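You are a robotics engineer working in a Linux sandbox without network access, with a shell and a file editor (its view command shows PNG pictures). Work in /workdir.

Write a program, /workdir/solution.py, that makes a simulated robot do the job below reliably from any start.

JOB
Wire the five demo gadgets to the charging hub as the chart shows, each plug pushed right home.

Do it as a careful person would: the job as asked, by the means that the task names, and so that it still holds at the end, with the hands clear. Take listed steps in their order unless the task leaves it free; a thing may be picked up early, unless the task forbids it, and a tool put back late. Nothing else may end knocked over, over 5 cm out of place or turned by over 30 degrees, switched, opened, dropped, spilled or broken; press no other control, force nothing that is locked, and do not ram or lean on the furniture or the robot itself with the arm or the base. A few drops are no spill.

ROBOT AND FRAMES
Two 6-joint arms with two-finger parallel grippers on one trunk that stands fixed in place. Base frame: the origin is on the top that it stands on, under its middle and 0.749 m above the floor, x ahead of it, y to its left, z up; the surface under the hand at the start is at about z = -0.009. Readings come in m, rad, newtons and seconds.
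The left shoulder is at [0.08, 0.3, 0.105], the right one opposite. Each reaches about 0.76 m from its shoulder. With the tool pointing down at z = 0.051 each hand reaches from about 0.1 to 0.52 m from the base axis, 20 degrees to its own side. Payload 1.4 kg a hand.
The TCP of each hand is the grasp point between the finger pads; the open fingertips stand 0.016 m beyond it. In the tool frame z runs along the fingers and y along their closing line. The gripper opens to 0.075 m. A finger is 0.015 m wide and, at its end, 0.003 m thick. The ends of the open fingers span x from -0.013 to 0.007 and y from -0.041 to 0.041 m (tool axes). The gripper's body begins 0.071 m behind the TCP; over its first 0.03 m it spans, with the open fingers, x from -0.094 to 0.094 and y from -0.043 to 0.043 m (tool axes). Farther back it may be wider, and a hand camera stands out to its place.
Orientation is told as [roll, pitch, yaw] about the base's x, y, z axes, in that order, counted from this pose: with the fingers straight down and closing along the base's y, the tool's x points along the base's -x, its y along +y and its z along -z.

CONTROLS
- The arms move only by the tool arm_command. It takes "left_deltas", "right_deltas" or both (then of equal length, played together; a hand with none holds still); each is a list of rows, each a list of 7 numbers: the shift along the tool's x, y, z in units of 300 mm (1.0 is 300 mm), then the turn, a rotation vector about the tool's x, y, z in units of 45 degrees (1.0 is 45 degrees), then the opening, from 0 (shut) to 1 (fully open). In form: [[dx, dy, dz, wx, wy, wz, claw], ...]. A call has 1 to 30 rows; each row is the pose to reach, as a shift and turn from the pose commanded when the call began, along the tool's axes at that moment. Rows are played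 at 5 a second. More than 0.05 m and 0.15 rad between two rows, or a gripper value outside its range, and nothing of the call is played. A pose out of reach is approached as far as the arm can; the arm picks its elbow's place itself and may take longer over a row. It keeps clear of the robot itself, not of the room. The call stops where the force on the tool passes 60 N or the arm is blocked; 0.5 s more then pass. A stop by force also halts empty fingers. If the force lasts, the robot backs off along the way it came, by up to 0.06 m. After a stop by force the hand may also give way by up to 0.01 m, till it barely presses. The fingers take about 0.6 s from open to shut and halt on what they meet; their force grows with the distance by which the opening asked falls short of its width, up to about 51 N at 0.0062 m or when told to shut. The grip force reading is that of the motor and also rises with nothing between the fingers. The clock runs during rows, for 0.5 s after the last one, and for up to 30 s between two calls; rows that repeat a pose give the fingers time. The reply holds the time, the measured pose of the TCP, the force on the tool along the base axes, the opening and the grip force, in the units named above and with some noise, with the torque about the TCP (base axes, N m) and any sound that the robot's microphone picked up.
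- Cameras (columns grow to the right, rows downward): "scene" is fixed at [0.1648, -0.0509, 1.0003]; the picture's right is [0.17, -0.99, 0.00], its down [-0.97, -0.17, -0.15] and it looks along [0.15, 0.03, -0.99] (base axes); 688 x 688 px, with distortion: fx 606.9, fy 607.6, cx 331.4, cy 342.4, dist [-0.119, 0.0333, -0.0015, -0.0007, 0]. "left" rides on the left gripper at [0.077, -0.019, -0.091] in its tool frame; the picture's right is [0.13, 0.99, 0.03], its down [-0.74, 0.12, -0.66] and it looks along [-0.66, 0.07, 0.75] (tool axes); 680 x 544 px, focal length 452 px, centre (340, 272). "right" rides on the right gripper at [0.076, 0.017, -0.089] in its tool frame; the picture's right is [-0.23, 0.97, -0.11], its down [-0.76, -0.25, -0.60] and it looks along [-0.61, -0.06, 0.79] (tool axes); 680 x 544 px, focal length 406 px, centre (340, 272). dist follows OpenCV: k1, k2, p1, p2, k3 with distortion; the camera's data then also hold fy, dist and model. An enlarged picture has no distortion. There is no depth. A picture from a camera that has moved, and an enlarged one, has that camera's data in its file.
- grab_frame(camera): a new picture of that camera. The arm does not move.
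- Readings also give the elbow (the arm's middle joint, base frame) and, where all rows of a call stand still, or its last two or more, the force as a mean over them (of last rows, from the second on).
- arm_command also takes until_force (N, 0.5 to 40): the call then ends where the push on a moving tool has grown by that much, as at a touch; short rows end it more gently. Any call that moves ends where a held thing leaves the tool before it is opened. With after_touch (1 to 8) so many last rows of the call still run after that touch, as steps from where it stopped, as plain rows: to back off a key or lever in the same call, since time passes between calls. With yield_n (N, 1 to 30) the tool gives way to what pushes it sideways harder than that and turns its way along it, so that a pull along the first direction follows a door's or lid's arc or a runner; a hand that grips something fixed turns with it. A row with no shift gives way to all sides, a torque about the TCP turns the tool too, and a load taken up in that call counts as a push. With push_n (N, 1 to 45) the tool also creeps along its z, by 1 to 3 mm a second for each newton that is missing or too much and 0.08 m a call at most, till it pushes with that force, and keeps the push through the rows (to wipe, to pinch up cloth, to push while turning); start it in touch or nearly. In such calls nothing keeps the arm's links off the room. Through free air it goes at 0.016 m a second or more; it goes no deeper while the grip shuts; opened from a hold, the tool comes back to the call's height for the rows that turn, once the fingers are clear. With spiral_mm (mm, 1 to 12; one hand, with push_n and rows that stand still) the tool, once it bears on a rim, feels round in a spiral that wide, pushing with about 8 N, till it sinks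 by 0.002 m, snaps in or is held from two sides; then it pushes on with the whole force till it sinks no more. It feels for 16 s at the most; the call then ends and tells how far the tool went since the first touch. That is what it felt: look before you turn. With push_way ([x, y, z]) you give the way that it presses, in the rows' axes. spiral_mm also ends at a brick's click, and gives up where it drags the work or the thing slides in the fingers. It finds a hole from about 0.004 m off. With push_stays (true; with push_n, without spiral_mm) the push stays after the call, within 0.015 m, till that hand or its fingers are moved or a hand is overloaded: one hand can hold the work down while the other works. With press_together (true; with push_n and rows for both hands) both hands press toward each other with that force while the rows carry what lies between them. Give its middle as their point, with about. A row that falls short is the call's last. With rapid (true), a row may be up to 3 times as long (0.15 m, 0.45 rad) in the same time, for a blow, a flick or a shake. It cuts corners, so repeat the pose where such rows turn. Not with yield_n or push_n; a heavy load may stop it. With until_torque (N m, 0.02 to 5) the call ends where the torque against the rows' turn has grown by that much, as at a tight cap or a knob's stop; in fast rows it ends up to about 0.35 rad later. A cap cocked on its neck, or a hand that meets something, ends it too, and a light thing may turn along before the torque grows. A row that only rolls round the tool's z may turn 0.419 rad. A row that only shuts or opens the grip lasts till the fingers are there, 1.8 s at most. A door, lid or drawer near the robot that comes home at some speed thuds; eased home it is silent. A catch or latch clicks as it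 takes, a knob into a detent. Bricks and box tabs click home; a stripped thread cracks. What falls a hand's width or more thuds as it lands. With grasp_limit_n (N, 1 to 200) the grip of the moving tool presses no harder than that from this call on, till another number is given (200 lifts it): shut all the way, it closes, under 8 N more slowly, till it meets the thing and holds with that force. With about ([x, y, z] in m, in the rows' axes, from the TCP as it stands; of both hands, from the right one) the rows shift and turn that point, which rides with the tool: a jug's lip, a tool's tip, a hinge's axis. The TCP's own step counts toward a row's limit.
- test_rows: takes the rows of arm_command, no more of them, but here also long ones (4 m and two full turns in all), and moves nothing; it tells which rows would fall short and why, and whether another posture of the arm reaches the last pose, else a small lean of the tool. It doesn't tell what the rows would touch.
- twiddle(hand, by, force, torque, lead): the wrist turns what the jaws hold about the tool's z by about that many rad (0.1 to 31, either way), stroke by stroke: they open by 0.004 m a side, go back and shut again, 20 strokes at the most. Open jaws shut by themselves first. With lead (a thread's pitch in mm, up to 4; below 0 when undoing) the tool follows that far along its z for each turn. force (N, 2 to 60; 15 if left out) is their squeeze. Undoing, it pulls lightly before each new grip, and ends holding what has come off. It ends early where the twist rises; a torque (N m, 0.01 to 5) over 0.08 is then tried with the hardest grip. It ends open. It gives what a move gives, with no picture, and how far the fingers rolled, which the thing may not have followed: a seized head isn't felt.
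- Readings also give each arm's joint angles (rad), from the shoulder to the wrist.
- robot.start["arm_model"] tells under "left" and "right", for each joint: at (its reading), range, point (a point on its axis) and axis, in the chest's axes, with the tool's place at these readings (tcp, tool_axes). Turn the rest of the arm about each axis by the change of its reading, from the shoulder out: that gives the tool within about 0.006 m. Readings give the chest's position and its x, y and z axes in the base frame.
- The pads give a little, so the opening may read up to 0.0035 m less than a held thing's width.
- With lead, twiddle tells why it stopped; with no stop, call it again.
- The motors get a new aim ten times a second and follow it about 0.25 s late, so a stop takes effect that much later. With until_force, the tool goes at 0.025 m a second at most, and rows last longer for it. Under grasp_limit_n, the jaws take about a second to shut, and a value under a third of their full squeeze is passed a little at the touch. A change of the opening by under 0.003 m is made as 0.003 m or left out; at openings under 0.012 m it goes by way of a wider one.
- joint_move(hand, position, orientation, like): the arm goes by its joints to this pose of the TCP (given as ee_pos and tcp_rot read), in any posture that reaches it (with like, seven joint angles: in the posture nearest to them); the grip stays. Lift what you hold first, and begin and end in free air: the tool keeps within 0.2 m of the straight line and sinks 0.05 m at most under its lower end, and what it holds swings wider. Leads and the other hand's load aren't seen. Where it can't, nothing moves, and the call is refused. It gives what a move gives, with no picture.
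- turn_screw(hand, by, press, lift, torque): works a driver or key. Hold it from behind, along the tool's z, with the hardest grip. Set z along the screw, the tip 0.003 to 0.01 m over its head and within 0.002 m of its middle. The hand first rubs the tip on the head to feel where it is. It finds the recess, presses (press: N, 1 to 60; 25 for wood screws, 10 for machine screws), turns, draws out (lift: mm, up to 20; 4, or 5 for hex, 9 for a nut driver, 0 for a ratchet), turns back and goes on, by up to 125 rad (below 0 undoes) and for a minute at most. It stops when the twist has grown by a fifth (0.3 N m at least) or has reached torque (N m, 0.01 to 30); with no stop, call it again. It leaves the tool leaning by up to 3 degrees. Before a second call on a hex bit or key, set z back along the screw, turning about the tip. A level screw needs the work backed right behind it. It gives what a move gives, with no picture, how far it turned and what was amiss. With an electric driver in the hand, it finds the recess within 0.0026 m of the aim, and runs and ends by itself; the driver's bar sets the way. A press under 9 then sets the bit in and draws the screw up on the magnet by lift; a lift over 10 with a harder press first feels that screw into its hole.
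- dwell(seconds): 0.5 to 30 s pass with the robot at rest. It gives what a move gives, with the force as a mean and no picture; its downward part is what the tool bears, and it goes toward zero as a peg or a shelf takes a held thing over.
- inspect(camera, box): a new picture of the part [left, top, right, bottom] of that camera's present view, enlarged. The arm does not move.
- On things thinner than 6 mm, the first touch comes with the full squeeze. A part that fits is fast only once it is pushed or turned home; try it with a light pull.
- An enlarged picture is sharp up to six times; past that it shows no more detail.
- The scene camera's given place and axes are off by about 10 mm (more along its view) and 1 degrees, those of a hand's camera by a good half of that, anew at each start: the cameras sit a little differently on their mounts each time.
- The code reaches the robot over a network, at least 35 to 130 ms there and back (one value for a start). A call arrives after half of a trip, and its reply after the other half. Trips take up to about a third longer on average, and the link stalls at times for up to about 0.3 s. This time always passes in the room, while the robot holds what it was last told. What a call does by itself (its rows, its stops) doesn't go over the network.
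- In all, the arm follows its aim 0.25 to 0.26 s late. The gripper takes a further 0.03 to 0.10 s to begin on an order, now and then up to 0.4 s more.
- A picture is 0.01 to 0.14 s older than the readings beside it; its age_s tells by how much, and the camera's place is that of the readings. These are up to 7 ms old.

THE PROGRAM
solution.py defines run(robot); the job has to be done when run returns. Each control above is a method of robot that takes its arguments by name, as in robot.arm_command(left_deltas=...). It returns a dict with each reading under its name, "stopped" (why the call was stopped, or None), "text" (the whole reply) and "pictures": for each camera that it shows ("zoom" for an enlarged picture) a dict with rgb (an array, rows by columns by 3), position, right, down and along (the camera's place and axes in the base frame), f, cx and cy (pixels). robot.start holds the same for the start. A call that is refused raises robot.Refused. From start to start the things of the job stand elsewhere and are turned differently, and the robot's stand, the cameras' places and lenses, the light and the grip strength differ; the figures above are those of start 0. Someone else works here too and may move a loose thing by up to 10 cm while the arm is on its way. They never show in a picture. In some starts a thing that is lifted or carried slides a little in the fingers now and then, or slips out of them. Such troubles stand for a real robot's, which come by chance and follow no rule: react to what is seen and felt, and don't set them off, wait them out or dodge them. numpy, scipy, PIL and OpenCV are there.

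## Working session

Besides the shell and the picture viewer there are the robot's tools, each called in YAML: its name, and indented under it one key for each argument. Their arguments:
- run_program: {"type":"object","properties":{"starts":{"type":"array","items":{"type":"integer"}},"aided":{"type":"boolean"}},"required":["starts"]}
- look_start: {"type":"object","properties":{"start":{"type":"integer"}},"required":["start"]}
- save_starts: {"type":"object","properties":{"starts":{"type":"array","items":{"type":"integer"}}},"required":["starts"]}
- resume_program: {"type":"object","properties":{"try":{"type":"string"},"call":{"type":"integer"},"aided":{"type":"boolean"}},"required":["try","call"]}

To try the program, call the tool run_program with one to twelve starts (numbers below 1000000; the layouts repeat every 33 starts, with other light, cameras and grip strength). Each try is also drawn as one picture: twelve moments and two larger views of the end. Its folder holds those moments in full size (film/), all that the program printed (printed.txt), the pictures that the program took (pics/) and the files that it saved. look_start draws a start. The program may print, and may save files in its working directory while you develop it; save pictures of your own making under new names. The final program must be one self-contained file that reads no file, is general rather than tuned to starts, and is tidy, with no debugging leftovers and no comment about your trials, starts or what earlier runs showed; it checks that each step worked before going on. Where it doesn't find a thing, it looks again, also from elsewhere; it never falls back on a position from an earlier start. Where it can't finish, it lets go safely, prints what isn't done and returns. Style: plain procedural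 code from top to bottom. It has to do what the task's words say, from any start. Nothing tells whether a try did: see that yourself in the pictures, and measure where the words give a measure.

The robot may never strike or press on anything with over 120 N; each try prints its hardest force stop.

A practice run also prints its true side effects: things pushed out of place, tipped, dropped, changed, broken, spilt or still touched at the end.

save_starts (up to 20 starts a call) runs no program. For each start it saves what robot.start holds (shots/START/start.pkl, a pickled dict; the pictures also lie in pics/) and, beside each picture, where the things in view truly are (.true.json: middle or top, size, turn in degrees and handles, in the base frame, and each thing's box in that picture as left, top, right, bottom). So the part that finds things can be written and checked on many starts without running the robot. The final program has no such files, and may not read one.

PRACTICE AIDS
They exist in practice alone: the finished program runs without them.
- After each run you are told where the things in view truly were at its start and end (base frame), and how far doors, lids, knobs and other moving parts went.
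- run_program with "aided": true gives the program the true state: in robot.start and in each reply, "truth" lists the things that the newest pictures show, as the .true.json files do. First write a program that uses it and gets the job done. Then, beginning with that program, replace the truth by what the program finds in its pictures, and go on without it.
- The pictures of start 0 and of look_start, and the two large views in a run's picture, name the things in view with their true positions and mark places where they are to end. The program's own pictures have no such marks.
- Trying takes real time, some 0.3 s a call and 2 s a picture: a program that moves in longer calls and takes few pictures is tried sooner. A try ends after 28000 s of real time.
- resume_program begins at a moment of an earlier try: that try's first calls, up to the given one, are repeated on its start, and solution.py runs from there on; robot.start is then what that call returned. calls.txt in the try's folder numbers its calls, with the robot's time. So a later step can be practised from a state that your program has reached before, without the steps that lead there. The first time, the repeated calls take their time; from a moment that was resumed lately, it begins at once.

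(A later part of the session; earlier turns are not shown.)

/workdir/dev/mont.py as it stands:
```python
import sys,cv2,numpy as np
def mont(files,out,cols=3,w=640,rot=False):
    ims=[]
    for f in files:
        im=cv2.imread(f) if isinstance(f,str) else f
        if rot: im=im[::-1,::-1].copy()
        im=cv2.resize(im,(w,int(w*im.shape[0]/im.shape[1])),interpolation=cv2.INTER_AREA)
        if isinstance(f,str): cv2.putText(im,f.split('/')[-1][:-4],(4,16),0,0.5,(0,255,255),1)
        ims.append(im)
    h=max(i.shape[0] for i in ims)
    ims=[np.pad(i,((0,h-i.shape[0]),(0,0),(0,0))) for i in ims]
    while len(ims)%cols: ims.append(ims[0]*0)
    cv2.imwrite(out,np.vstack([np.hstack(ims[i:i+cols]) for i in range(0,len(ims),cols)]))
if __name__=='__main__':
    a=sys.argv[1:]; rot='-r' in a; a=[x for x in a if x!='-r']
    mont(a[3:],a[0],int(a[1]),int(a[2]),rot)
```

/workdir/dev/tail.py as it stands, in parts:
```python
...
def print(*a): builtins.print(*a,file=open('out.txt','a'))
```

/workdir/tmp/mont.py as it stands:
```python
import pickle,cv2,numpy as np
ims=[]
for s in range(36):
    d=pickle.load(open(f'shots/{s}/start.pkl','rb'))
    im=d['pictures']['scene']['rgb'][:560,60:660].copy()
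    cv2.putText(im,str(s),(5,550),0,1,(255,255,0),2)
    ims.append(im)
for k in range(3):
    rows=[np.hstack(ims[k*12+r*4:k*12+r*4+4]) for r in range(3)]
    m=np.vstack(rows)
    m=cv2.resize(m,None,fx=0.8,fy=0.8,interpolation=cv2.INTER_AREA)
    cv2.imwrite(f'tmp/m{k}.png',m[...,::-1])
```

```bash
cd /workdir; df -h . | tail -1
cat > dev/vis0.py <<'E'
def project(cam,pts):
    v=np.asarray(pts,float)-cam['position']; z=np.maximum(v@cam['along'],1e-3)
    x,y=v@cam['right']/z,v@cam['down']/z
    if 'dist' in cam:
        k1,k2,p1,p2,k3=cam['dist']; r=x*x+y*y; s=1+r*(k1+r*(k2+r*k3))
        x,y=x*s+2*p1*x*y+p2*(r+2*x*x),y*s+p1*(r+2*y*y)+2*p2*x*y
    return np.stack([cam['cx']+cam['f']*x,cam['cy']+cam.get('fy',cam['f'])*y],-1)
def sample(img,uv):
    uv=uv.astype(np.float32); return cv2.remap(img,uv[...,0],uv[...,1],cv2.INTER_LINEAR)
def find_hub(cam):
    X,Y=np.meshgrid(np.arange(0.55,0.22,-0.001),np.arange(0.4,-0.4,-0.001),indexing='ij')
    P=np.dstack([X,Y,X*0+0.03])
    g=sample(cam['rgb'].astype(np.float32).mean(2),project(cam,P))
    back=cv2.morphologyEx(cv2.GaussianBlur(g,(0,0),1),cv2.MORPH_OPEN,np.ones((13,13)))
    lev=np.median(g)
    r=cv2.GaussianBlur(np.maximum(g-back,0),(0,0),3)/lev
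    ring=cv2.blur(g,(27,27))*729-cv2.blur(g,(17,17))*289
    pk=(r==cv2.dilate(r,np.ones((15,15))))&(r>0.15)&(ring/440<0.8*lev)
    pts=P[pk][:,:2]; w=r[pk]; best=(0,)
    for a in pts:
        for c in pts:
            for k in (3,4):
                d=(c-a)/k
                if not(0.034<np.hypot(*d)<0.048 and -d[1]>0.85*np.hypot(*d)): continue
                for s in range(5-k):
                    m=a+np.outer(np.arange(5)-s,d); D=np.linalg.norm(m[:,None]-pts,axis=2); i=D.argmin(1); ok=D.min(1)<0.0035
                    sc=(w[i]*ok).sum()
                    if ok.sum()>=4 and sc>best[0]: best=(sc,np.arange(5)[ok]-2,pts[i][ok])
    if len(best)==1: return None
    d,c=np.polyfit(best[1],best[2],1)
    return c,np.arctan2(d[0],-d[1]),np.hypot(*d),best[0],len(best[1])
E
python3 - <<'E'
exec(open('dev/base.py').read()); exec(open('dev/vis0.py').read())
import json
for s in range(40):
    d=pickle.load(open(f'shots/{s}/start.pkl','rb'))
    T={t['name']:t for t in json.load(open(f'shots/{s}/pics/000_scene.true.json'))['things']}
    r=find_hub(d['pictures']['scene'])
    print(s,r and (r[0].round(3).tolist(),round(float(np.degrees(r[1])),1),round(float(r[2]*1000),1),round(float(r[3]),1),r[4]),[T[n]['size'][2] for n in('red large plug','blue large plug','yellow round plug','green round plug')],T['red large plug']['foot_top_z'][0],d['pictures']['scene'].get('model'))
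E
```

```text
/dev/vda        252G  1.9G   80G   3% /
0 ([0.389, -0.006], 11.9, 40.8, 3.1, 5) [0.043, 0.043, 0.048, 0.048] -0.009 radial
1 ([0.369, 0.013], -7.9, 40.0, 2.6, 5) [0.043, 0.043, 0.05, 0.05] -0.008 radial
2 ([0.396, -0.129], -4.4, 40.3, 2.6, 5) [0.043, 0.043, 0.045, 0.045] -0.007 radial
3 ([0.341, 0.023], -5.2, 44.1, 2.8, 4) [0.046, 0.046, 0.046, 0.046] -0.007 radial
4 ([0.379, 0.012], -9.4, 41.0, 3.1, 5) [0.043, 0.043, 0.049, 0.049] -0.005 radial
5 ([0.346, -0.071], -0.8, 41.1, 2.6, 5) [0.043, 0.043, 0.049, 0.049] -0.002 radial
6 ([0.392, 0.033], -8.5, 41.9, 2.9, 5) [0.043, 0.043, 0.045, 0.045] -0.005 radial
7 ([0.41, 0.023], 8.9, 41.9, 2.8, 5) [0.044, 0.044, 0.05, 0.05] -0.006 radial
8 ([0.386, 0.004], 13.8, 41.0, 2.9, 5) [0.044, 0.044, 0.044, 0.044] -0.008 radial
9 ([0.358, 0.041], -6.8, 42.2, 2.1, 4) [0.045, 0.045, 0.045, 0.045] -0.002 radial
10 ([0.424, 0.04], 10.1, 41.2, 2.7, 5) [0.043, 0.043, 0.043, 0.043] -0.004 radial
11 ([0.433, 0.017], -6.8, 43.3, 3.1, 5) [0.045, 0.045, 0.046, 0.046] 0.0 radial
12 ([0.382, 0.047], 7.5, 43.2, 2.7, 4) [0.044, 0.044, 0.045, 0.045] -0.003 radial
13 ([0.421, 0.041], 13.9, 42.0, 2.8, 5) [0.043, 0.043, 0.05, 0.05] -0.002 radial
14 ([0.391, 0.023], 12.7, 40.6, 3.1, 5) [0.043, 0.043, 0.05, 0.05] -0.006 radial
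15 ([0.434, -0.061], -7.9, 44.3, 3.0, 5) [0.045, 0.045, 0.044, 0.044] -0.004 radial
16 ([0.414, -0.033], 7.5, 40.6, 2.5, 5) [0.043, 0.043, 0.046, 0.046] -0.008 radial
17 ([0.412, -0.032], -9.5, 43.5, 3.3, 5) [0.045, 0.045, 0.044, 0.044] -0.002 radial
18 ([0.365, -0.018], -0.9, 44.2, 3.3, 5) [0.046, 0.046, 0.045, 0.045] 0.0 radial
19 ([0.379, 0.04], -9.4, 42.7, 3.1, 5) [0.045, 0.045, 0.046, 0.046] -0.009 radial
20 ([0.362, 0.014], 3.9, 43.0, 3.2, 5) [0.044, 0.044, 0.047, 0.047] -0.007 radial
21 ([0.402, -0.02], 2.2, 43.4, 2.5, 4) [0.045, 0.045, 0.05, 0.05] -0.002 radial
22 ([0.368, -0.015], -5.6, 42.1, 2.4, 5) [0.044, 0.044, 0.05, 0.05] -0.008 radial
23 ([0.367, 0.029], 2.4, 42.9, 3.0, 5) [0.045, 0.045, 0.046, 0.046] -0.003 radial
24 ([0.392, -0.023], -12.1, 40.4, 2.0, 5) [0.043, 0.043, 0.046, 0.046] -0.009 radial
25 None [0.042, 0.042, 0.05, 0.05] -0.007 radial
26 ([0.37, -0.022], -1.1, 41.6, 3.0, 5) [0.044, 0.044, 0.047, 0.047] 0.0 radial
27 ([0.325, 0.02], -1.0, 41.3, 3.0, 5) [0.043, 0.043, 0.045, 0.045] -0.007 radial
28 ([0.443, 0.052], -10.0, 43.4, 2.4, 5) [0.045, 0.045, 0.047, 0.047] -0.008 radial
29 None [0.045, 0.045, 0.049, 0.049] -0.003 radial
30 ([0.419, -0.008], -9.8, 40.5, 2.5, 5) [0.043, 0.043, 0.049, 0.049] -0.006 radial
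31 ([0.425, 0.07], -1.8, 42.3, 3.0, 5) [0.044, 0.044, 0.049, 0.049] -0.008 radial
32 ([0.318, 0.132], 14.0, 41.0, 3.3, 5) [0.043, 0.043, 0.05, 0.05] -0.01 radial
33 ([0.415, 0.005], 12.9, 41.3, 2.6, 5) [0.043, 0.043, 0.048, 0.048] -0.009 radial
34 ([0.382, 0.033], -9.1, 40.4, 2.8, 5) [0.043, 0.043, 0.05, 0.05] -0.008 radial
35 ([0.413, -0.13], -4.2, 41.2, 2.6, 5) [0.043, 0.043, 0.045, 0.045] -0.007 radial
36 ([0.334, 0.029], -3.7, 43.1, 3.2, 5) [0.046, 0.046, 0.046, 0.046] -0.007 radial
37 ([0.39, -0.004], -9.4, 40.5, 2.4, 5) [0.043, 0.043, 0.049, 0.049] -0.005 radial
38 ([0.325, -0.08], -0.6, 41.5, 2.4, 4) [0.043, 0.043, 0.049, 0.049] -0.002 radial
39 ([0.435, -0.005], -8.9, 41.8, 2.7, 5) [0.043, 0.043, 0.045, 0.045] -0.005 radial
```

```bash
cd /workdir && ls && cat dev/base.py && cat dev/kin.py && cat dev/tail.py && cat v.sh
```

```text
dev
pics
runs
shots
solution.py
start0
tmp
v.sh
import numpy as np, cv2, pickle, time
from scipy.spatial.transform import Rotation as Rot
R0=np.diag([-1.,1,-1])
def Rrpy(r): return Rot.from_euler('xyz',r).as_matrix()@R0
def rpy(R): return Rot.from_matrix(R@R0).as_euler('xyz')
class B:
    def __init__(s,robot):
        s.r=robot; s.last=robot.start
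        s.cmd={h:s.pose(h) for h in('left','right')}
        s.claw={h:min(1,s.last[h+'_gripper_width']/0.075) for h in('left','right')}
        s.log=[]
    def pose(s,h): return np.array(s.last[h+'_ee_pos']),Rrpy(s.last[h+'_tcp_rot'])
    def move(s,h,p,R=None,claw=None,step=0.03,astep=0.12,hold=0,**kw):
        p0,Rc=s.cmd[h]; p=np.array(p,float)
        if R is None: R=Rc
        if claw is not None: s.claw[h]=claw
        d=Rc.T@(p-p0); w=Rot.from_matrix(Rc.T@R).as_rotvec()
        n=max(1,int(np.ceil(max(np.linalg.norm(d)/step,np.linalg.norm(w)/astep))))
        if n+hold>30:
            s.move(h,(p0+p)/2,Rc@Rot.from_rotvec(w/2).as_matrix(),step=step,astep=astep,**kw)
            return s.move(h,p,R,step=step,astep=astep,hold=hold,**kw)
        rows=[[*(d*k/n/0.3),*(w*k/n/(np.pi/4)),s.claw[h]] for k in list(range(1,n+1))+[n]*hold]
        s.last=s.r.arm_command(**{h+'_deltas':[[float(x) for x in r] for r in rows]},**kw)
        s.cmd[h]=(p,R)
        return s.last
    def show(s,h,tag=''):
        p,R=s.pose(h); pc,Rc=s.cmd[h]
        print(tag,h,'t',s.last['t'],'pos',np.round(p*1000,1),'err',np.round((p-pc)*1000,1),'aerr',np.round(np.degrees(Rot.from_matrix(R@Rc.T).as_rotvec()),1),'F',s.last[h+'_contact_force'],'T',s.last[h+'_torque'],'w',s.last[h+'_gripper_width'],s.last[h+'_finger_force'],'stop',s.last['stopped'])
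    def pic(s,c,tag='',box=None):
        r=s.r.grab_frame(camera=c) if box is None else s.r.inspect(camera=c,box=[int(b) for b in box])
        s.log.append((tag,c,r))
        return r
    def save(s,n='log.pkl'): pickle.dump(s.log,open(n,'wb'))
def servo(b,h,p,R,n=6,tol=0.0004,gain=0.8,v=False):
    for i in range(n):
        pm,Rm=b.pose(h); e=p-pm; w=Rot.from_matrix(R@Rm.T).as_rotvec()
        if v: print('  servo',i,np.round(e*1000,1),np.round(np.degrees(w),1))
        if np.linalg.norm(e)<tol and np.linalg.norm(w)<0.01: break
        pc,Rc=b.cmd[h]; g=1 if i==0 else gain
        b.move(h,pc+g*e,Rot.from_rotvec(g*w).as_matrix()@Rc)
def hd(a): return np.array([np.cos(a),np.sin(a),0]),np.array([-np.sin(a),np.cos(a),0])
TIP=np.array([0,0,0.016])
def tr(r,n): return [{k:t[k] for k in('centre','yaw','tilt','foot_top_z')} for t in r['truth'] if t['name']==n]
def play(b,h,poses,**kw):
    p0,Rc=b.cmd[h]
    rows=[[float(x) for x in [*(Rc.T@(p-p0)/0.3),*(Rot.from_matrix(Rc.T@R).as_rotvec()/(np.pi/4)),b.claw[h]]] for p,R in poses]
    b.last=b.r.arm_command(**{h+'_deltas':rows},**kw); b.cmd[h]=poses[-1]
    return b.last
def proj(c,p):
    v=np.array(p)-c['position']; z=v@c['along']; return np.stack([c['cx']+c['f']*(v@c['right'])/z,c['cy']+c['f']*(v@c['down'])/z],-1)
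def onplane(c,uv,z):
    d=c['along']+c['right']*(uv[0]-c['cx'])/c['f']+c['down']*(uv[1]-c['cy'])/c['f']; return c['position']+d*(z-c['position'][2])/d[2]
def zoomat(b,h,c,p,w=130):
    u,v=proj(c,p); H,W=c['rgb'].shape[:2]; hh=w*H/W
    u=np.clip(u,w/2,W-w/2); v=np.clip(v,hh/2,H-hh/2)
    return b.pic(h,'',[u-w/2,v-hh/2,u+w/2,v+hh/2])
def arm_geometry(model, chest):
    pt=np.array(model['point'])+chest; ax=np.array(model['axis']); R=np.array(model['tool_axes']).T
    tcp=np.array(model['tcp'])+chest
    wrist=pt[6]+ax[6]*((pt[5]-pt[6])@ax[6])
    g=dict(base=pt[0],shoulder=(np.linalg.norm((pt[1]-pt[0])[:2]),pt[1,2]),upper=np.linalg.norm(pt[3]-pt[1]),fore=np.linalg.norm(pt[4]-pt[3]),
           link=np.linalg.norm(wrist-pt[4]),wrist=R.T@(wrist-tcp),range=np.array(model['range']),zero=np.zeros(7),
           sign=np.array([np.sign(ax[0,2]),-1,0,-1,-1,np.sign(ax[5,0]),np.sign(ax[6,2])]))
    g['zero']=np.array(model['at'])-joint_angles(g,tcp,R)
    return g
def joint_angles(g,p,R):
    w=p+R@g['wrist']-[*g['base'][:2],0]
    yaw=np.arctan2(w[1],w[0]); c,s=np.cos(yaw),np.sin(yaw)
    L=np.array([[c,s,0],[-s,c,0],[0,0,1]])@R
    side=np.arcsin(np.clip(L[1,2],-1,1)); dip=np.arctan2(L[2,2],L[0,2])
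    r=np.hypot(w[0],w[1])-g['link']*np.cos(dip)-g['shoulder'][0]; z=w[2]-g['link']*np.sin(dip)-g['shoulder'][1]
    a,b=g['upper'],g['fore']; k=(r*r+z*z-a*a-b*b)/(2*a*b)
    if abs(k)>1: return None
    bend=-np.arccos(k); lift=np.arctan2(z,r)-np.arctan2(b*np.sin(bend),a+b*np.cos(bend))
    ahead=np.array([-np.sin(dip),0,np.cos(dip)])
    roll=np.arctan2(np.cross(ahead,-L[:,0])@-L[:,2],ahead@-L[:,0])
    return g['zero']+g['sign']*np.array([yaw,lift,0,bend,dip-lift-bend,side,roll])
def margin(g,p,R):
    q=joint_angles(g,np.array(p),R)
    if q is None: return -9
    m=np.minimum(q-g['range'][:,0],g['range'][:,1]-q); m[2]=9
    m[3]=min(m[3],q[3]-g['zero'][3]-0.3)
    return m.min()
def tool_pose(g,q):
    yaw,lift,_,bend,nod,side,roll=(q-g['zero'])*g['sign']; dip=lift+bend+nod
    r=g['shoulder'][0]+g['upper']*np.cos(lift)+g['fore']*np.cos(lift+bend)+g['link']*np.cos(dip)
    z=g['shoulder'][1]+g['upper']*np.sin(lift)+g['fore']*np.sin(lift+bend)+g['link']*np.sin(dip)
    tz=np.array([np.cos(side)*np.cos(dip),np.sin(side),np.cos(side)*np.sin(dip)])
    tx=-Rot.from_rotvec(-tz*roll).apply([-np.sin(dip),0,np.cos(dip)])
    Z=Rot.from_euler('z',yaw).as_matrix(); R=Z@np.column_stack([tx,np.cross(tz,tx),tz])
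    return Z@[r,0,z]+[*g['base'][:2],0]-R@g['wrist'],R
DB=np.array([3.5,9,0,6,3.5,7,5])*1e-3
def fine(b,h,T,R,n=4,tol=0.0005,v=False):
    g=b.G[h]; off=getattr(b,'off',np.zeros(3))
    if np.linalg.norm(T-b.cmd[h][0])>0.02 or np.linalg.norm(R-b.cmd[h][1])>0.08: b.move(h,T+off,R)
    for i in range(n):
        qd=joint_angles(g,T+off,R)
        play(b,h,[tool_pose(g,qd+DB*a) for a in (1.6,-1.4,1.25,-1.1,1.0,-.9,.8,-.6,0)])
        e=T-b.pose(h)[0]
        if v: print('  fine',np.round(e*1000,1))
        if np.linalg.norm(e)<tol: break
        off=off+e*(1 if np.linalg.norm(e)>0.002 else 0.5)
    b.off=off
def setup(robot):
    b=B(robot); b.G={h:arm_geometry(ARM[h],np.array([0,0,0.105])) for h in('left','right')}
    return b
ARM= {'left': {'at': [0.0082, 0.44, 0.0, 1.32558, 1.38876, 1.56504, 0.00908], 'range': [[-2.58309, 3.01942], [-1.53589, 2.05949], [0.0, 0.0], [0.03491, 3.05433], [-1.53589, 1.53589], [0.03491, 3.10669], [-2.05949, 2.05949]], 'point': [[0.06, 0.3, -0.0409], [0.08, 0.2998, 0.0], [0.08, 0.2998, 0.0], [0.1925, 0.2989, 0.2389], [0.4444, 0.2968, 0.2503], [0.483, 0.2965, 0.1758], [0.443, 0.2966, 0.141]], 'axis': [[0.0, 0.0, -1.0], [0.0083, 1.0, 0.0], [0.0, 0.0, 0.0], [0.0083, 1.0, 0.0], [0.0083, 1.0, 0.0], [0.9999, -0.0083, -0.0128], [0.0128, 0.0056, 0.9999]], 'slides': [False, False, False, False, False, False, False], 'tcp': [0.3974, 0.2959, 0.0106], 'tool_axes': [[-0.9999, -0.0009, 0.0128], [-0.0009, 1.0, -0.0056], [-0.0128, -0.0056, -0.9999]]}, 'right': {'at': [0.00698, 0.45885, 0.0, 1.28404, 1.42977, 1.56434, 0.01047], 'range': [[-2.58309, 3.01942], [-1.53589, 2.05949], [0.0, 0.0], [0.03491, 3.05433], [-1.53589, 1.53589], [0.03491, 3.10669], [-2.05949, 2.05949]], 'point': [[0.06, -0.3, -0.0409], [0.08, -0.2998, 0.0], [0.08, -0.2998, 0.0], [0.1969, -0.299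, 0.2367], [0.4486, -0.2972, 0.2539], [0.4857, -0.297, 0.1787], [0.4452, -0.2971, 0.1446]], 'axis': [[0.0, 0.0, 1.0], [-0.0071, 1.0, 0.0], [0.0, 0.0, 0.0], [-0.0071, 1.0, 0.0], [-0.0071, 1.0, 0.0], [-0.9995, -0.0071, 0.0312], [-0.0312, 0.0062, -0.9995]], 'slides': [False, False, False, False, False, False, False], 'tcp': [0.3971, -0.2961, 0.0151], 'tool_axes': [[-0.9995, 0.0035, 0.0312], [0.0037, 1.0, 0.0061], [-0.0312, 0.0062, -0.9995]]}}
def jac(g,q,pt):
    p,R=tool_pose(g,q); J=np.zeros((6,7))
    for j in range(7):
        p2,R2=tool_pose(g,q+1e-5*np.eye(7)[j]); J[:,j]=np.r_[p2+R2@pt-p-R@pt,Rot.from_matrix(R2@R.T).as_rotvec()]/1e-5
    return J
import builtins
def print(*a): builtins.print(*a,file=open('out.txt','a'))
#!/bin/bash
# usage: v.sh cols width [run] [skip]
R=${3:-$(ls -d runs/* | tail -1)}
python3 dev/mont.py tmp/a.png $1 $2 -r $(ls $R/pics/*.png | grep -v '/000_')
```

```bash
cd /workdir && cat dev/vis0.py && ls dev runs && cat dev/mont.py
```

```text
def project(cam,pts):
    v=np.asarray(pts,float)-cam['position']; z=np.maximum(v@cam['along'],1e-3)
    x,y=v@cam['right']/z,v@cam['down']/z
    if 'dist' in cam:
        k1,k2,p1,p2,k3=cam['dist']; r=x*x+y*y; s=1+r*(k1+r*(k2+r*k3))
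        x,y=x*s+2*p1*x*y+p2*(r+2*x*x),y*s+p1*(r+2*y*y)+2*p2*x*y
    return np.stack([cam['cx']+cam['f']*x,cam['cy']+cam.get('fy',cam['f'])*y],-1)
def sample(img,uv):
    uv=uv.astype(np.float32); return cv2.remap(img,uv[...,0],uv[...,1],cv2.INTER_LINEAR)
def find_hub(cam):
    X,Y=np.meshgrid(np.arange(0.55,0.22,-0.001),np.arange(0.4,-0.4,-0.001),indexing='ij')
    P=np.dstack([X,Y,X*0+0.03])
    g=sample(cam['rgb'].astype(np.float32).mean(2),project(cam,P))
    back=cv2.morphologyEx(cv2.GaussianBlur(g,(0,0),1),cv2.MORPH_OPEN,np.ones((13,13)))
    lev=np.median(g)
    r=cv2.GaussianBlur(np.maximum(g-back,0),(0,0),3)/lev
    ring=cv2.blur(g,(27,27))*729-cv2.blur(g,(17,17))*289
    pk=(r==cv2.dilate(r,np.ones((15,15))))&(r>0.15)&(ring/440<0.8*lev)
    pts=P[pk][:,:2]; w=r[pk]; best=(0,)
    for a in pts:
        for c in pts:
            for k in (3,4):
                d=(c-a)/k
                if not(0.034<np.hypot(*d)<0.048 and -d[1]>0.85*np.hypot(*d)): continue
                for s in range(5-k):
                    m=a+np.outer(np.arange(5)-s,d); D=np.linalg.norm(m[:,None]-pts,axis=2); i=D.argmin(1); ok=D.min(1)<0.0035
                    sc=(w[i]*ok).sum()
                    if ok.sum()>=4 and sc>best[0]: best=(sc,np.arange(5)[ok]-2,pts[i][ok])
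    if len(best)==1: return None
    d,c=np.polyfit(best[1],best[2],1)
    return c,np.arctan2(d[0],-d[1]),np.hypot(*d),best[0],len(best[1])
dev:
base.py
e1.py
e10.py
e11.py
e12.py
e2.py
e3.py
e4.py
e5.py
e6.py
e7.py
e8.py
e9.py
kin.py
mont.py
tail.py
vis0.py

runs:
002_start1
004_start0
005_start0
006_start0
007_start0
008_start0
009_start0
009_start1
009_start3
010_start0
011_start0
012_start0
013_start0
014_start0
015_start0
016_start0
import sys,cv2,numpy as np
def mont(files,out,cols=3,w=640,rot=False):
    ims=[]
    for f in files:
        im=cv2.imread(f) if isinstance(f,str) else f
        if rot: im=im[::-1,::-1].copy()
        im=cv2.resize(im,(w,int(w*im.shape[0]/im.shape[1])),interpolation=cv2.INTER_AREA)
        if isinstance(f,str): cv2.putText(im,f.split('/')[-1][:-4],(4,16),0,0.5,(0,255,255),1)
        ims.append(im)
    h=max(i.shape[0] for i in ims)
    ims=[np.pad(i,((0,h-i.shape[0]),(0,0),(0,0))) for i in ims]
    while len(ims)%cols: ims.append(ims[0]*0)
    cv2.imwrite(out,np.vstack([np.hstack(ims[i:i+cols]) for i in range(0,len(ims),cols)]))
if __name__=='__main__':
    a=sys.argv[1:]; rot='-r' in a; a=[x for x in a if x!='-r']
    mont(a[3:],a[0],int(a[1]),int(a[2]),rot)
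```

View /workdir/start0/pics/000_scene.png

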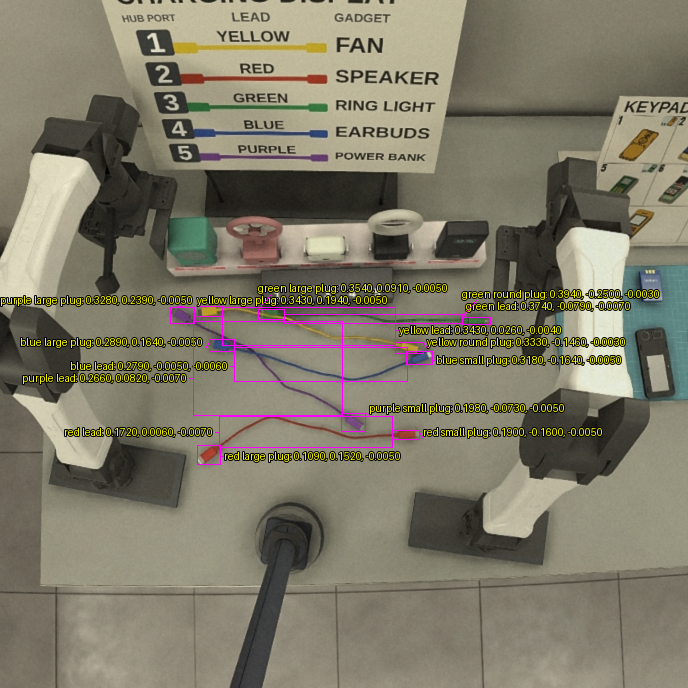

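```bash
cd /workdir && for r in runs/*; do echo $r $(ls $r/pics/*.png | wc -l); done; ./v.sh 3 520 runs/010_start0; cp tmp/a.png tmp/b.png; ./v.sh 3 520 runs/013_start0; cat dev/e12.py; cat start0/pics/000_right.json | head -60
```

```text
runs/002_start1 3
runs/004_start0 13
runs/005_start0 12
runs/006_start0 7
runs/007_start0 8
runs/008_start0 3
runs/009_start0 3
runs/009_start1 3
runs/009_start3 3
runs/010_start0 11
runs/011_start0 8
runs/012_start0 13
runs/013_start0 3
runs/014_start0 30
runs/015_start0 18
runs/016_start0 3
def run(robot):
    b=setup(robot); h='right'; g=b.G[h]
    R=Rrpy([0,-np.radians(35),0]); P=np.array([0.30,-0.06,0.09])
    b.move(h,[0.28,-0.25,0.13],R)
    b.move(h,P,R); D=[]
    def rec(tag):
        D.append((tag,b.cmd[h],b.last))
    for k in range(8):
        b.move(h,P+[-0.015,0,-0.015],R,step=0.005); rec('A')
        b.move(h,P,R,step=0.005); rec('B')
    for k in range(8):
        b.move(h,P+[-0.015,0,-0.015],R,step=0.03); rec('A1')
        b.move(h,P,R,step=0.03); rec('B1')
    for k in range(1,41):
        b.move(h,P+np.array([1,0,1])*0.0001*k,R); rec('S')
    for k in range(1,21):
        b.move(h,P+np.array([1,0,1])*(0.004+0.001*k),R); rec('L')
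    pickle.dump(D,open('D.pkl','wb'))
{"position": [0.3248, -0.28, 0.2122], "right": [0.2408, 0.9649, 0.105], "down": [0.7769, -0.2564, 0.5751], "along": [0.5819, -0.0569, -0.8113], "f": 405.5, "cx": 340.0, "cy": 272.0, "age_s": 0.021}
```

View /workdir/tmp/b.png

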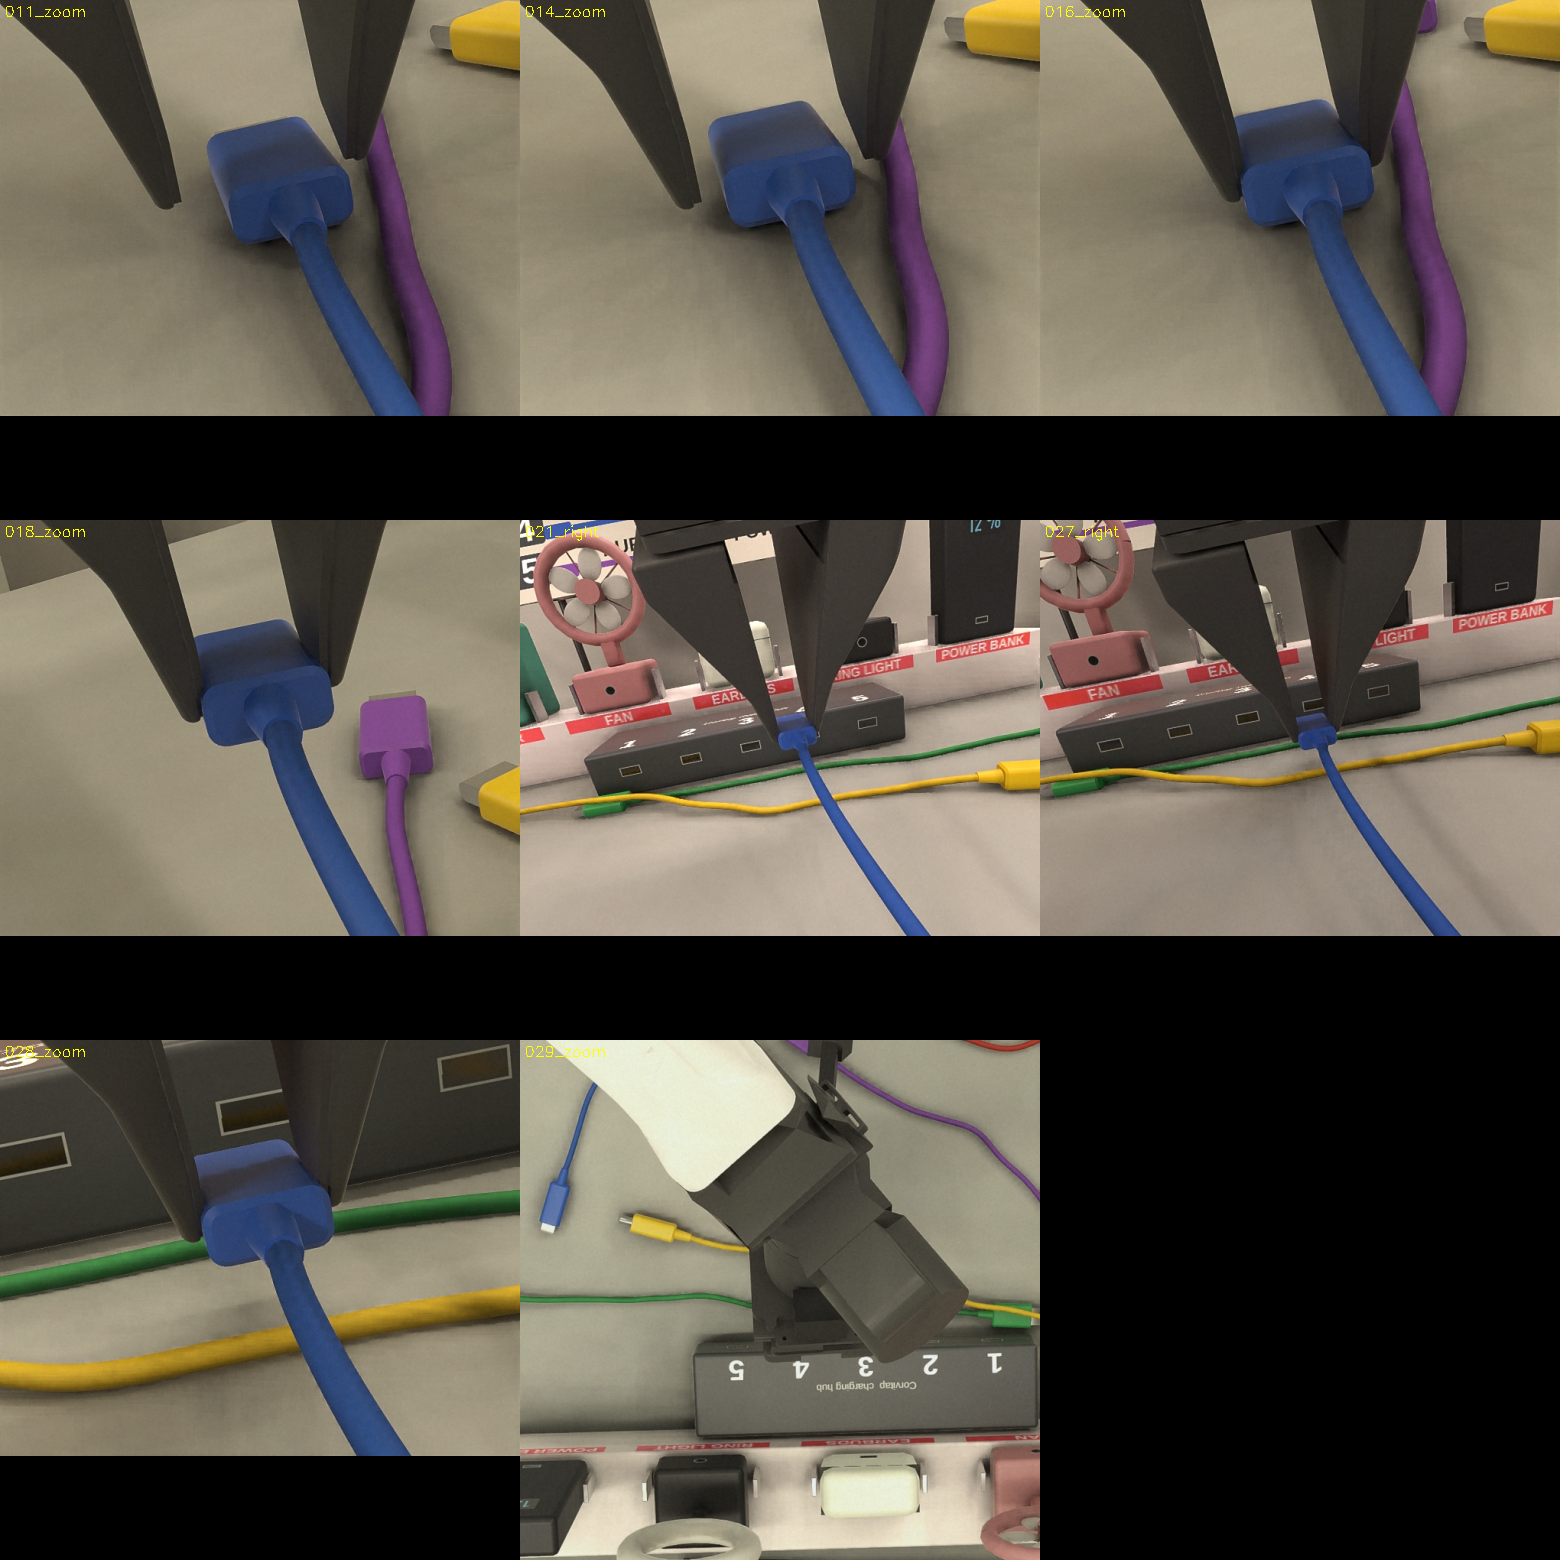

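View /workdir/tmp/a.png

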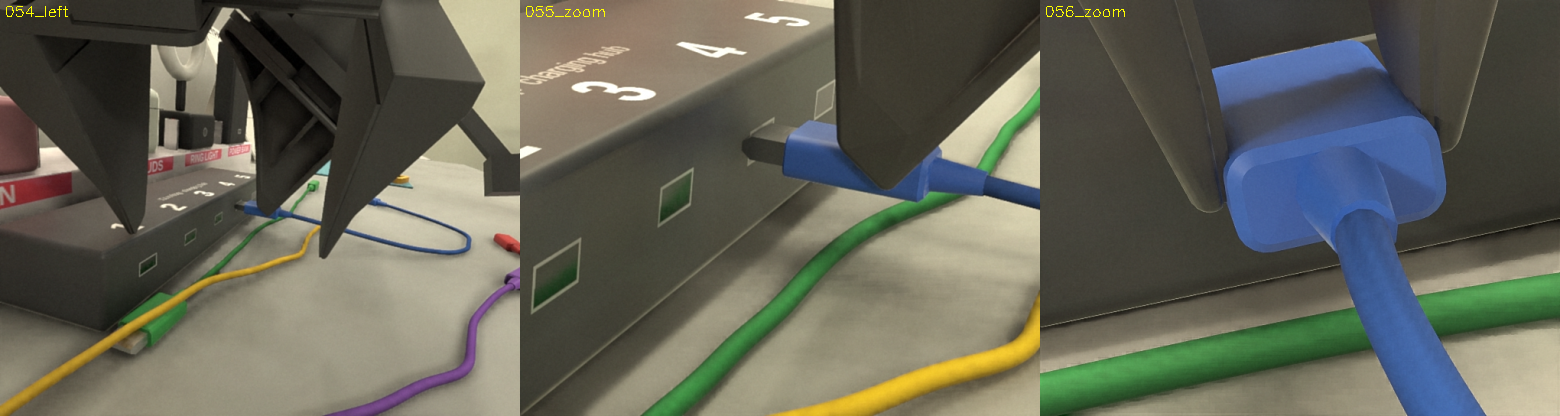

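```bash
cd /workdir && ./v.sh 4 400 runs/004_start0; cp tmp/a.png tmp/b.png; ./v.sh 3 520 runs/005_start0; python3 -c "
import pickle
for r in ('004','005'):
    L=pickle.load(open('runs/%s_start0/log.pkl'%r,'rb'))
    for t,c,x in L:
        k=list(x['pictures'])[0]; p=x['pictures'][k]; print(r,t,c,k,p['position'].round(3),p['along'].round(2),round(p['f']))
"
```

```text
004 z scene zoom [ 0.165 -0.051  1.   ] [ 0.15  0.03 -0.99] 1173
004 z scene zoom [ 0.165 -0.051  1.   ] [ 0.15  0.03 -0.99] 2965
004 v left left [0.252 0.181 0.128] [ 0.9   0.06 -0.44] 452
004 v left left [0.253 0.082 0.127] [ 0.9   0.06 -0.44] 452
004 v left left [0.253 0.002 0.128] [ 0.9   0.06 -0.44] 452
004 v left left [0.215 0.    0.089] [ 0.89  0.07 -0.45] 452
004 v left zoom [0.215 0.    0.09 ] [ 0.89  0.07 -0.45] 1536
004 s scene scene [ 0.165 -0.051  1.   ] [ 0.15  0.03 -0.99] 607
004 v right right [ 0.292 -0.205  0.123] [ 0.86 -0.05 -0.5 ] 406
004 v right right [ 0.294 -0.084  0.124] [ 0.87 -0.05 -0.49] 406
005  left left [0.172 0.052 0.142] [ 0.66  0.07 -0.74] 452
005  right right [ 0.214 -0.216  0.078] [ 0.07  0.98 -0.17] 406
005  right zoom [ 0.214 -0.216  0.078] [ 0.07  0.98 -0.17] 1379
005  scene zoom [ 0.165 -0.051  1.   ] [ 0.15  0.03 -0.99] 1362
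005  left left [0.173 0.051 0.142] [ 0.66  0.07 -0.75] 452
005  left left [0.174 0.051 0.142] [ 0.66  0.07 -0.75] 452
005  right right [ 0.214 -0.216  0.078] [ 0.07  0.98 -0.17] 406
005  scene zoom [ 0.165 -0.051  1.   ] [ 0.15  0.03 -0.99] 1362
005  right right [ 0.214 -0.216  0.078] [ 0.07  0.98 -0.17] 406
```

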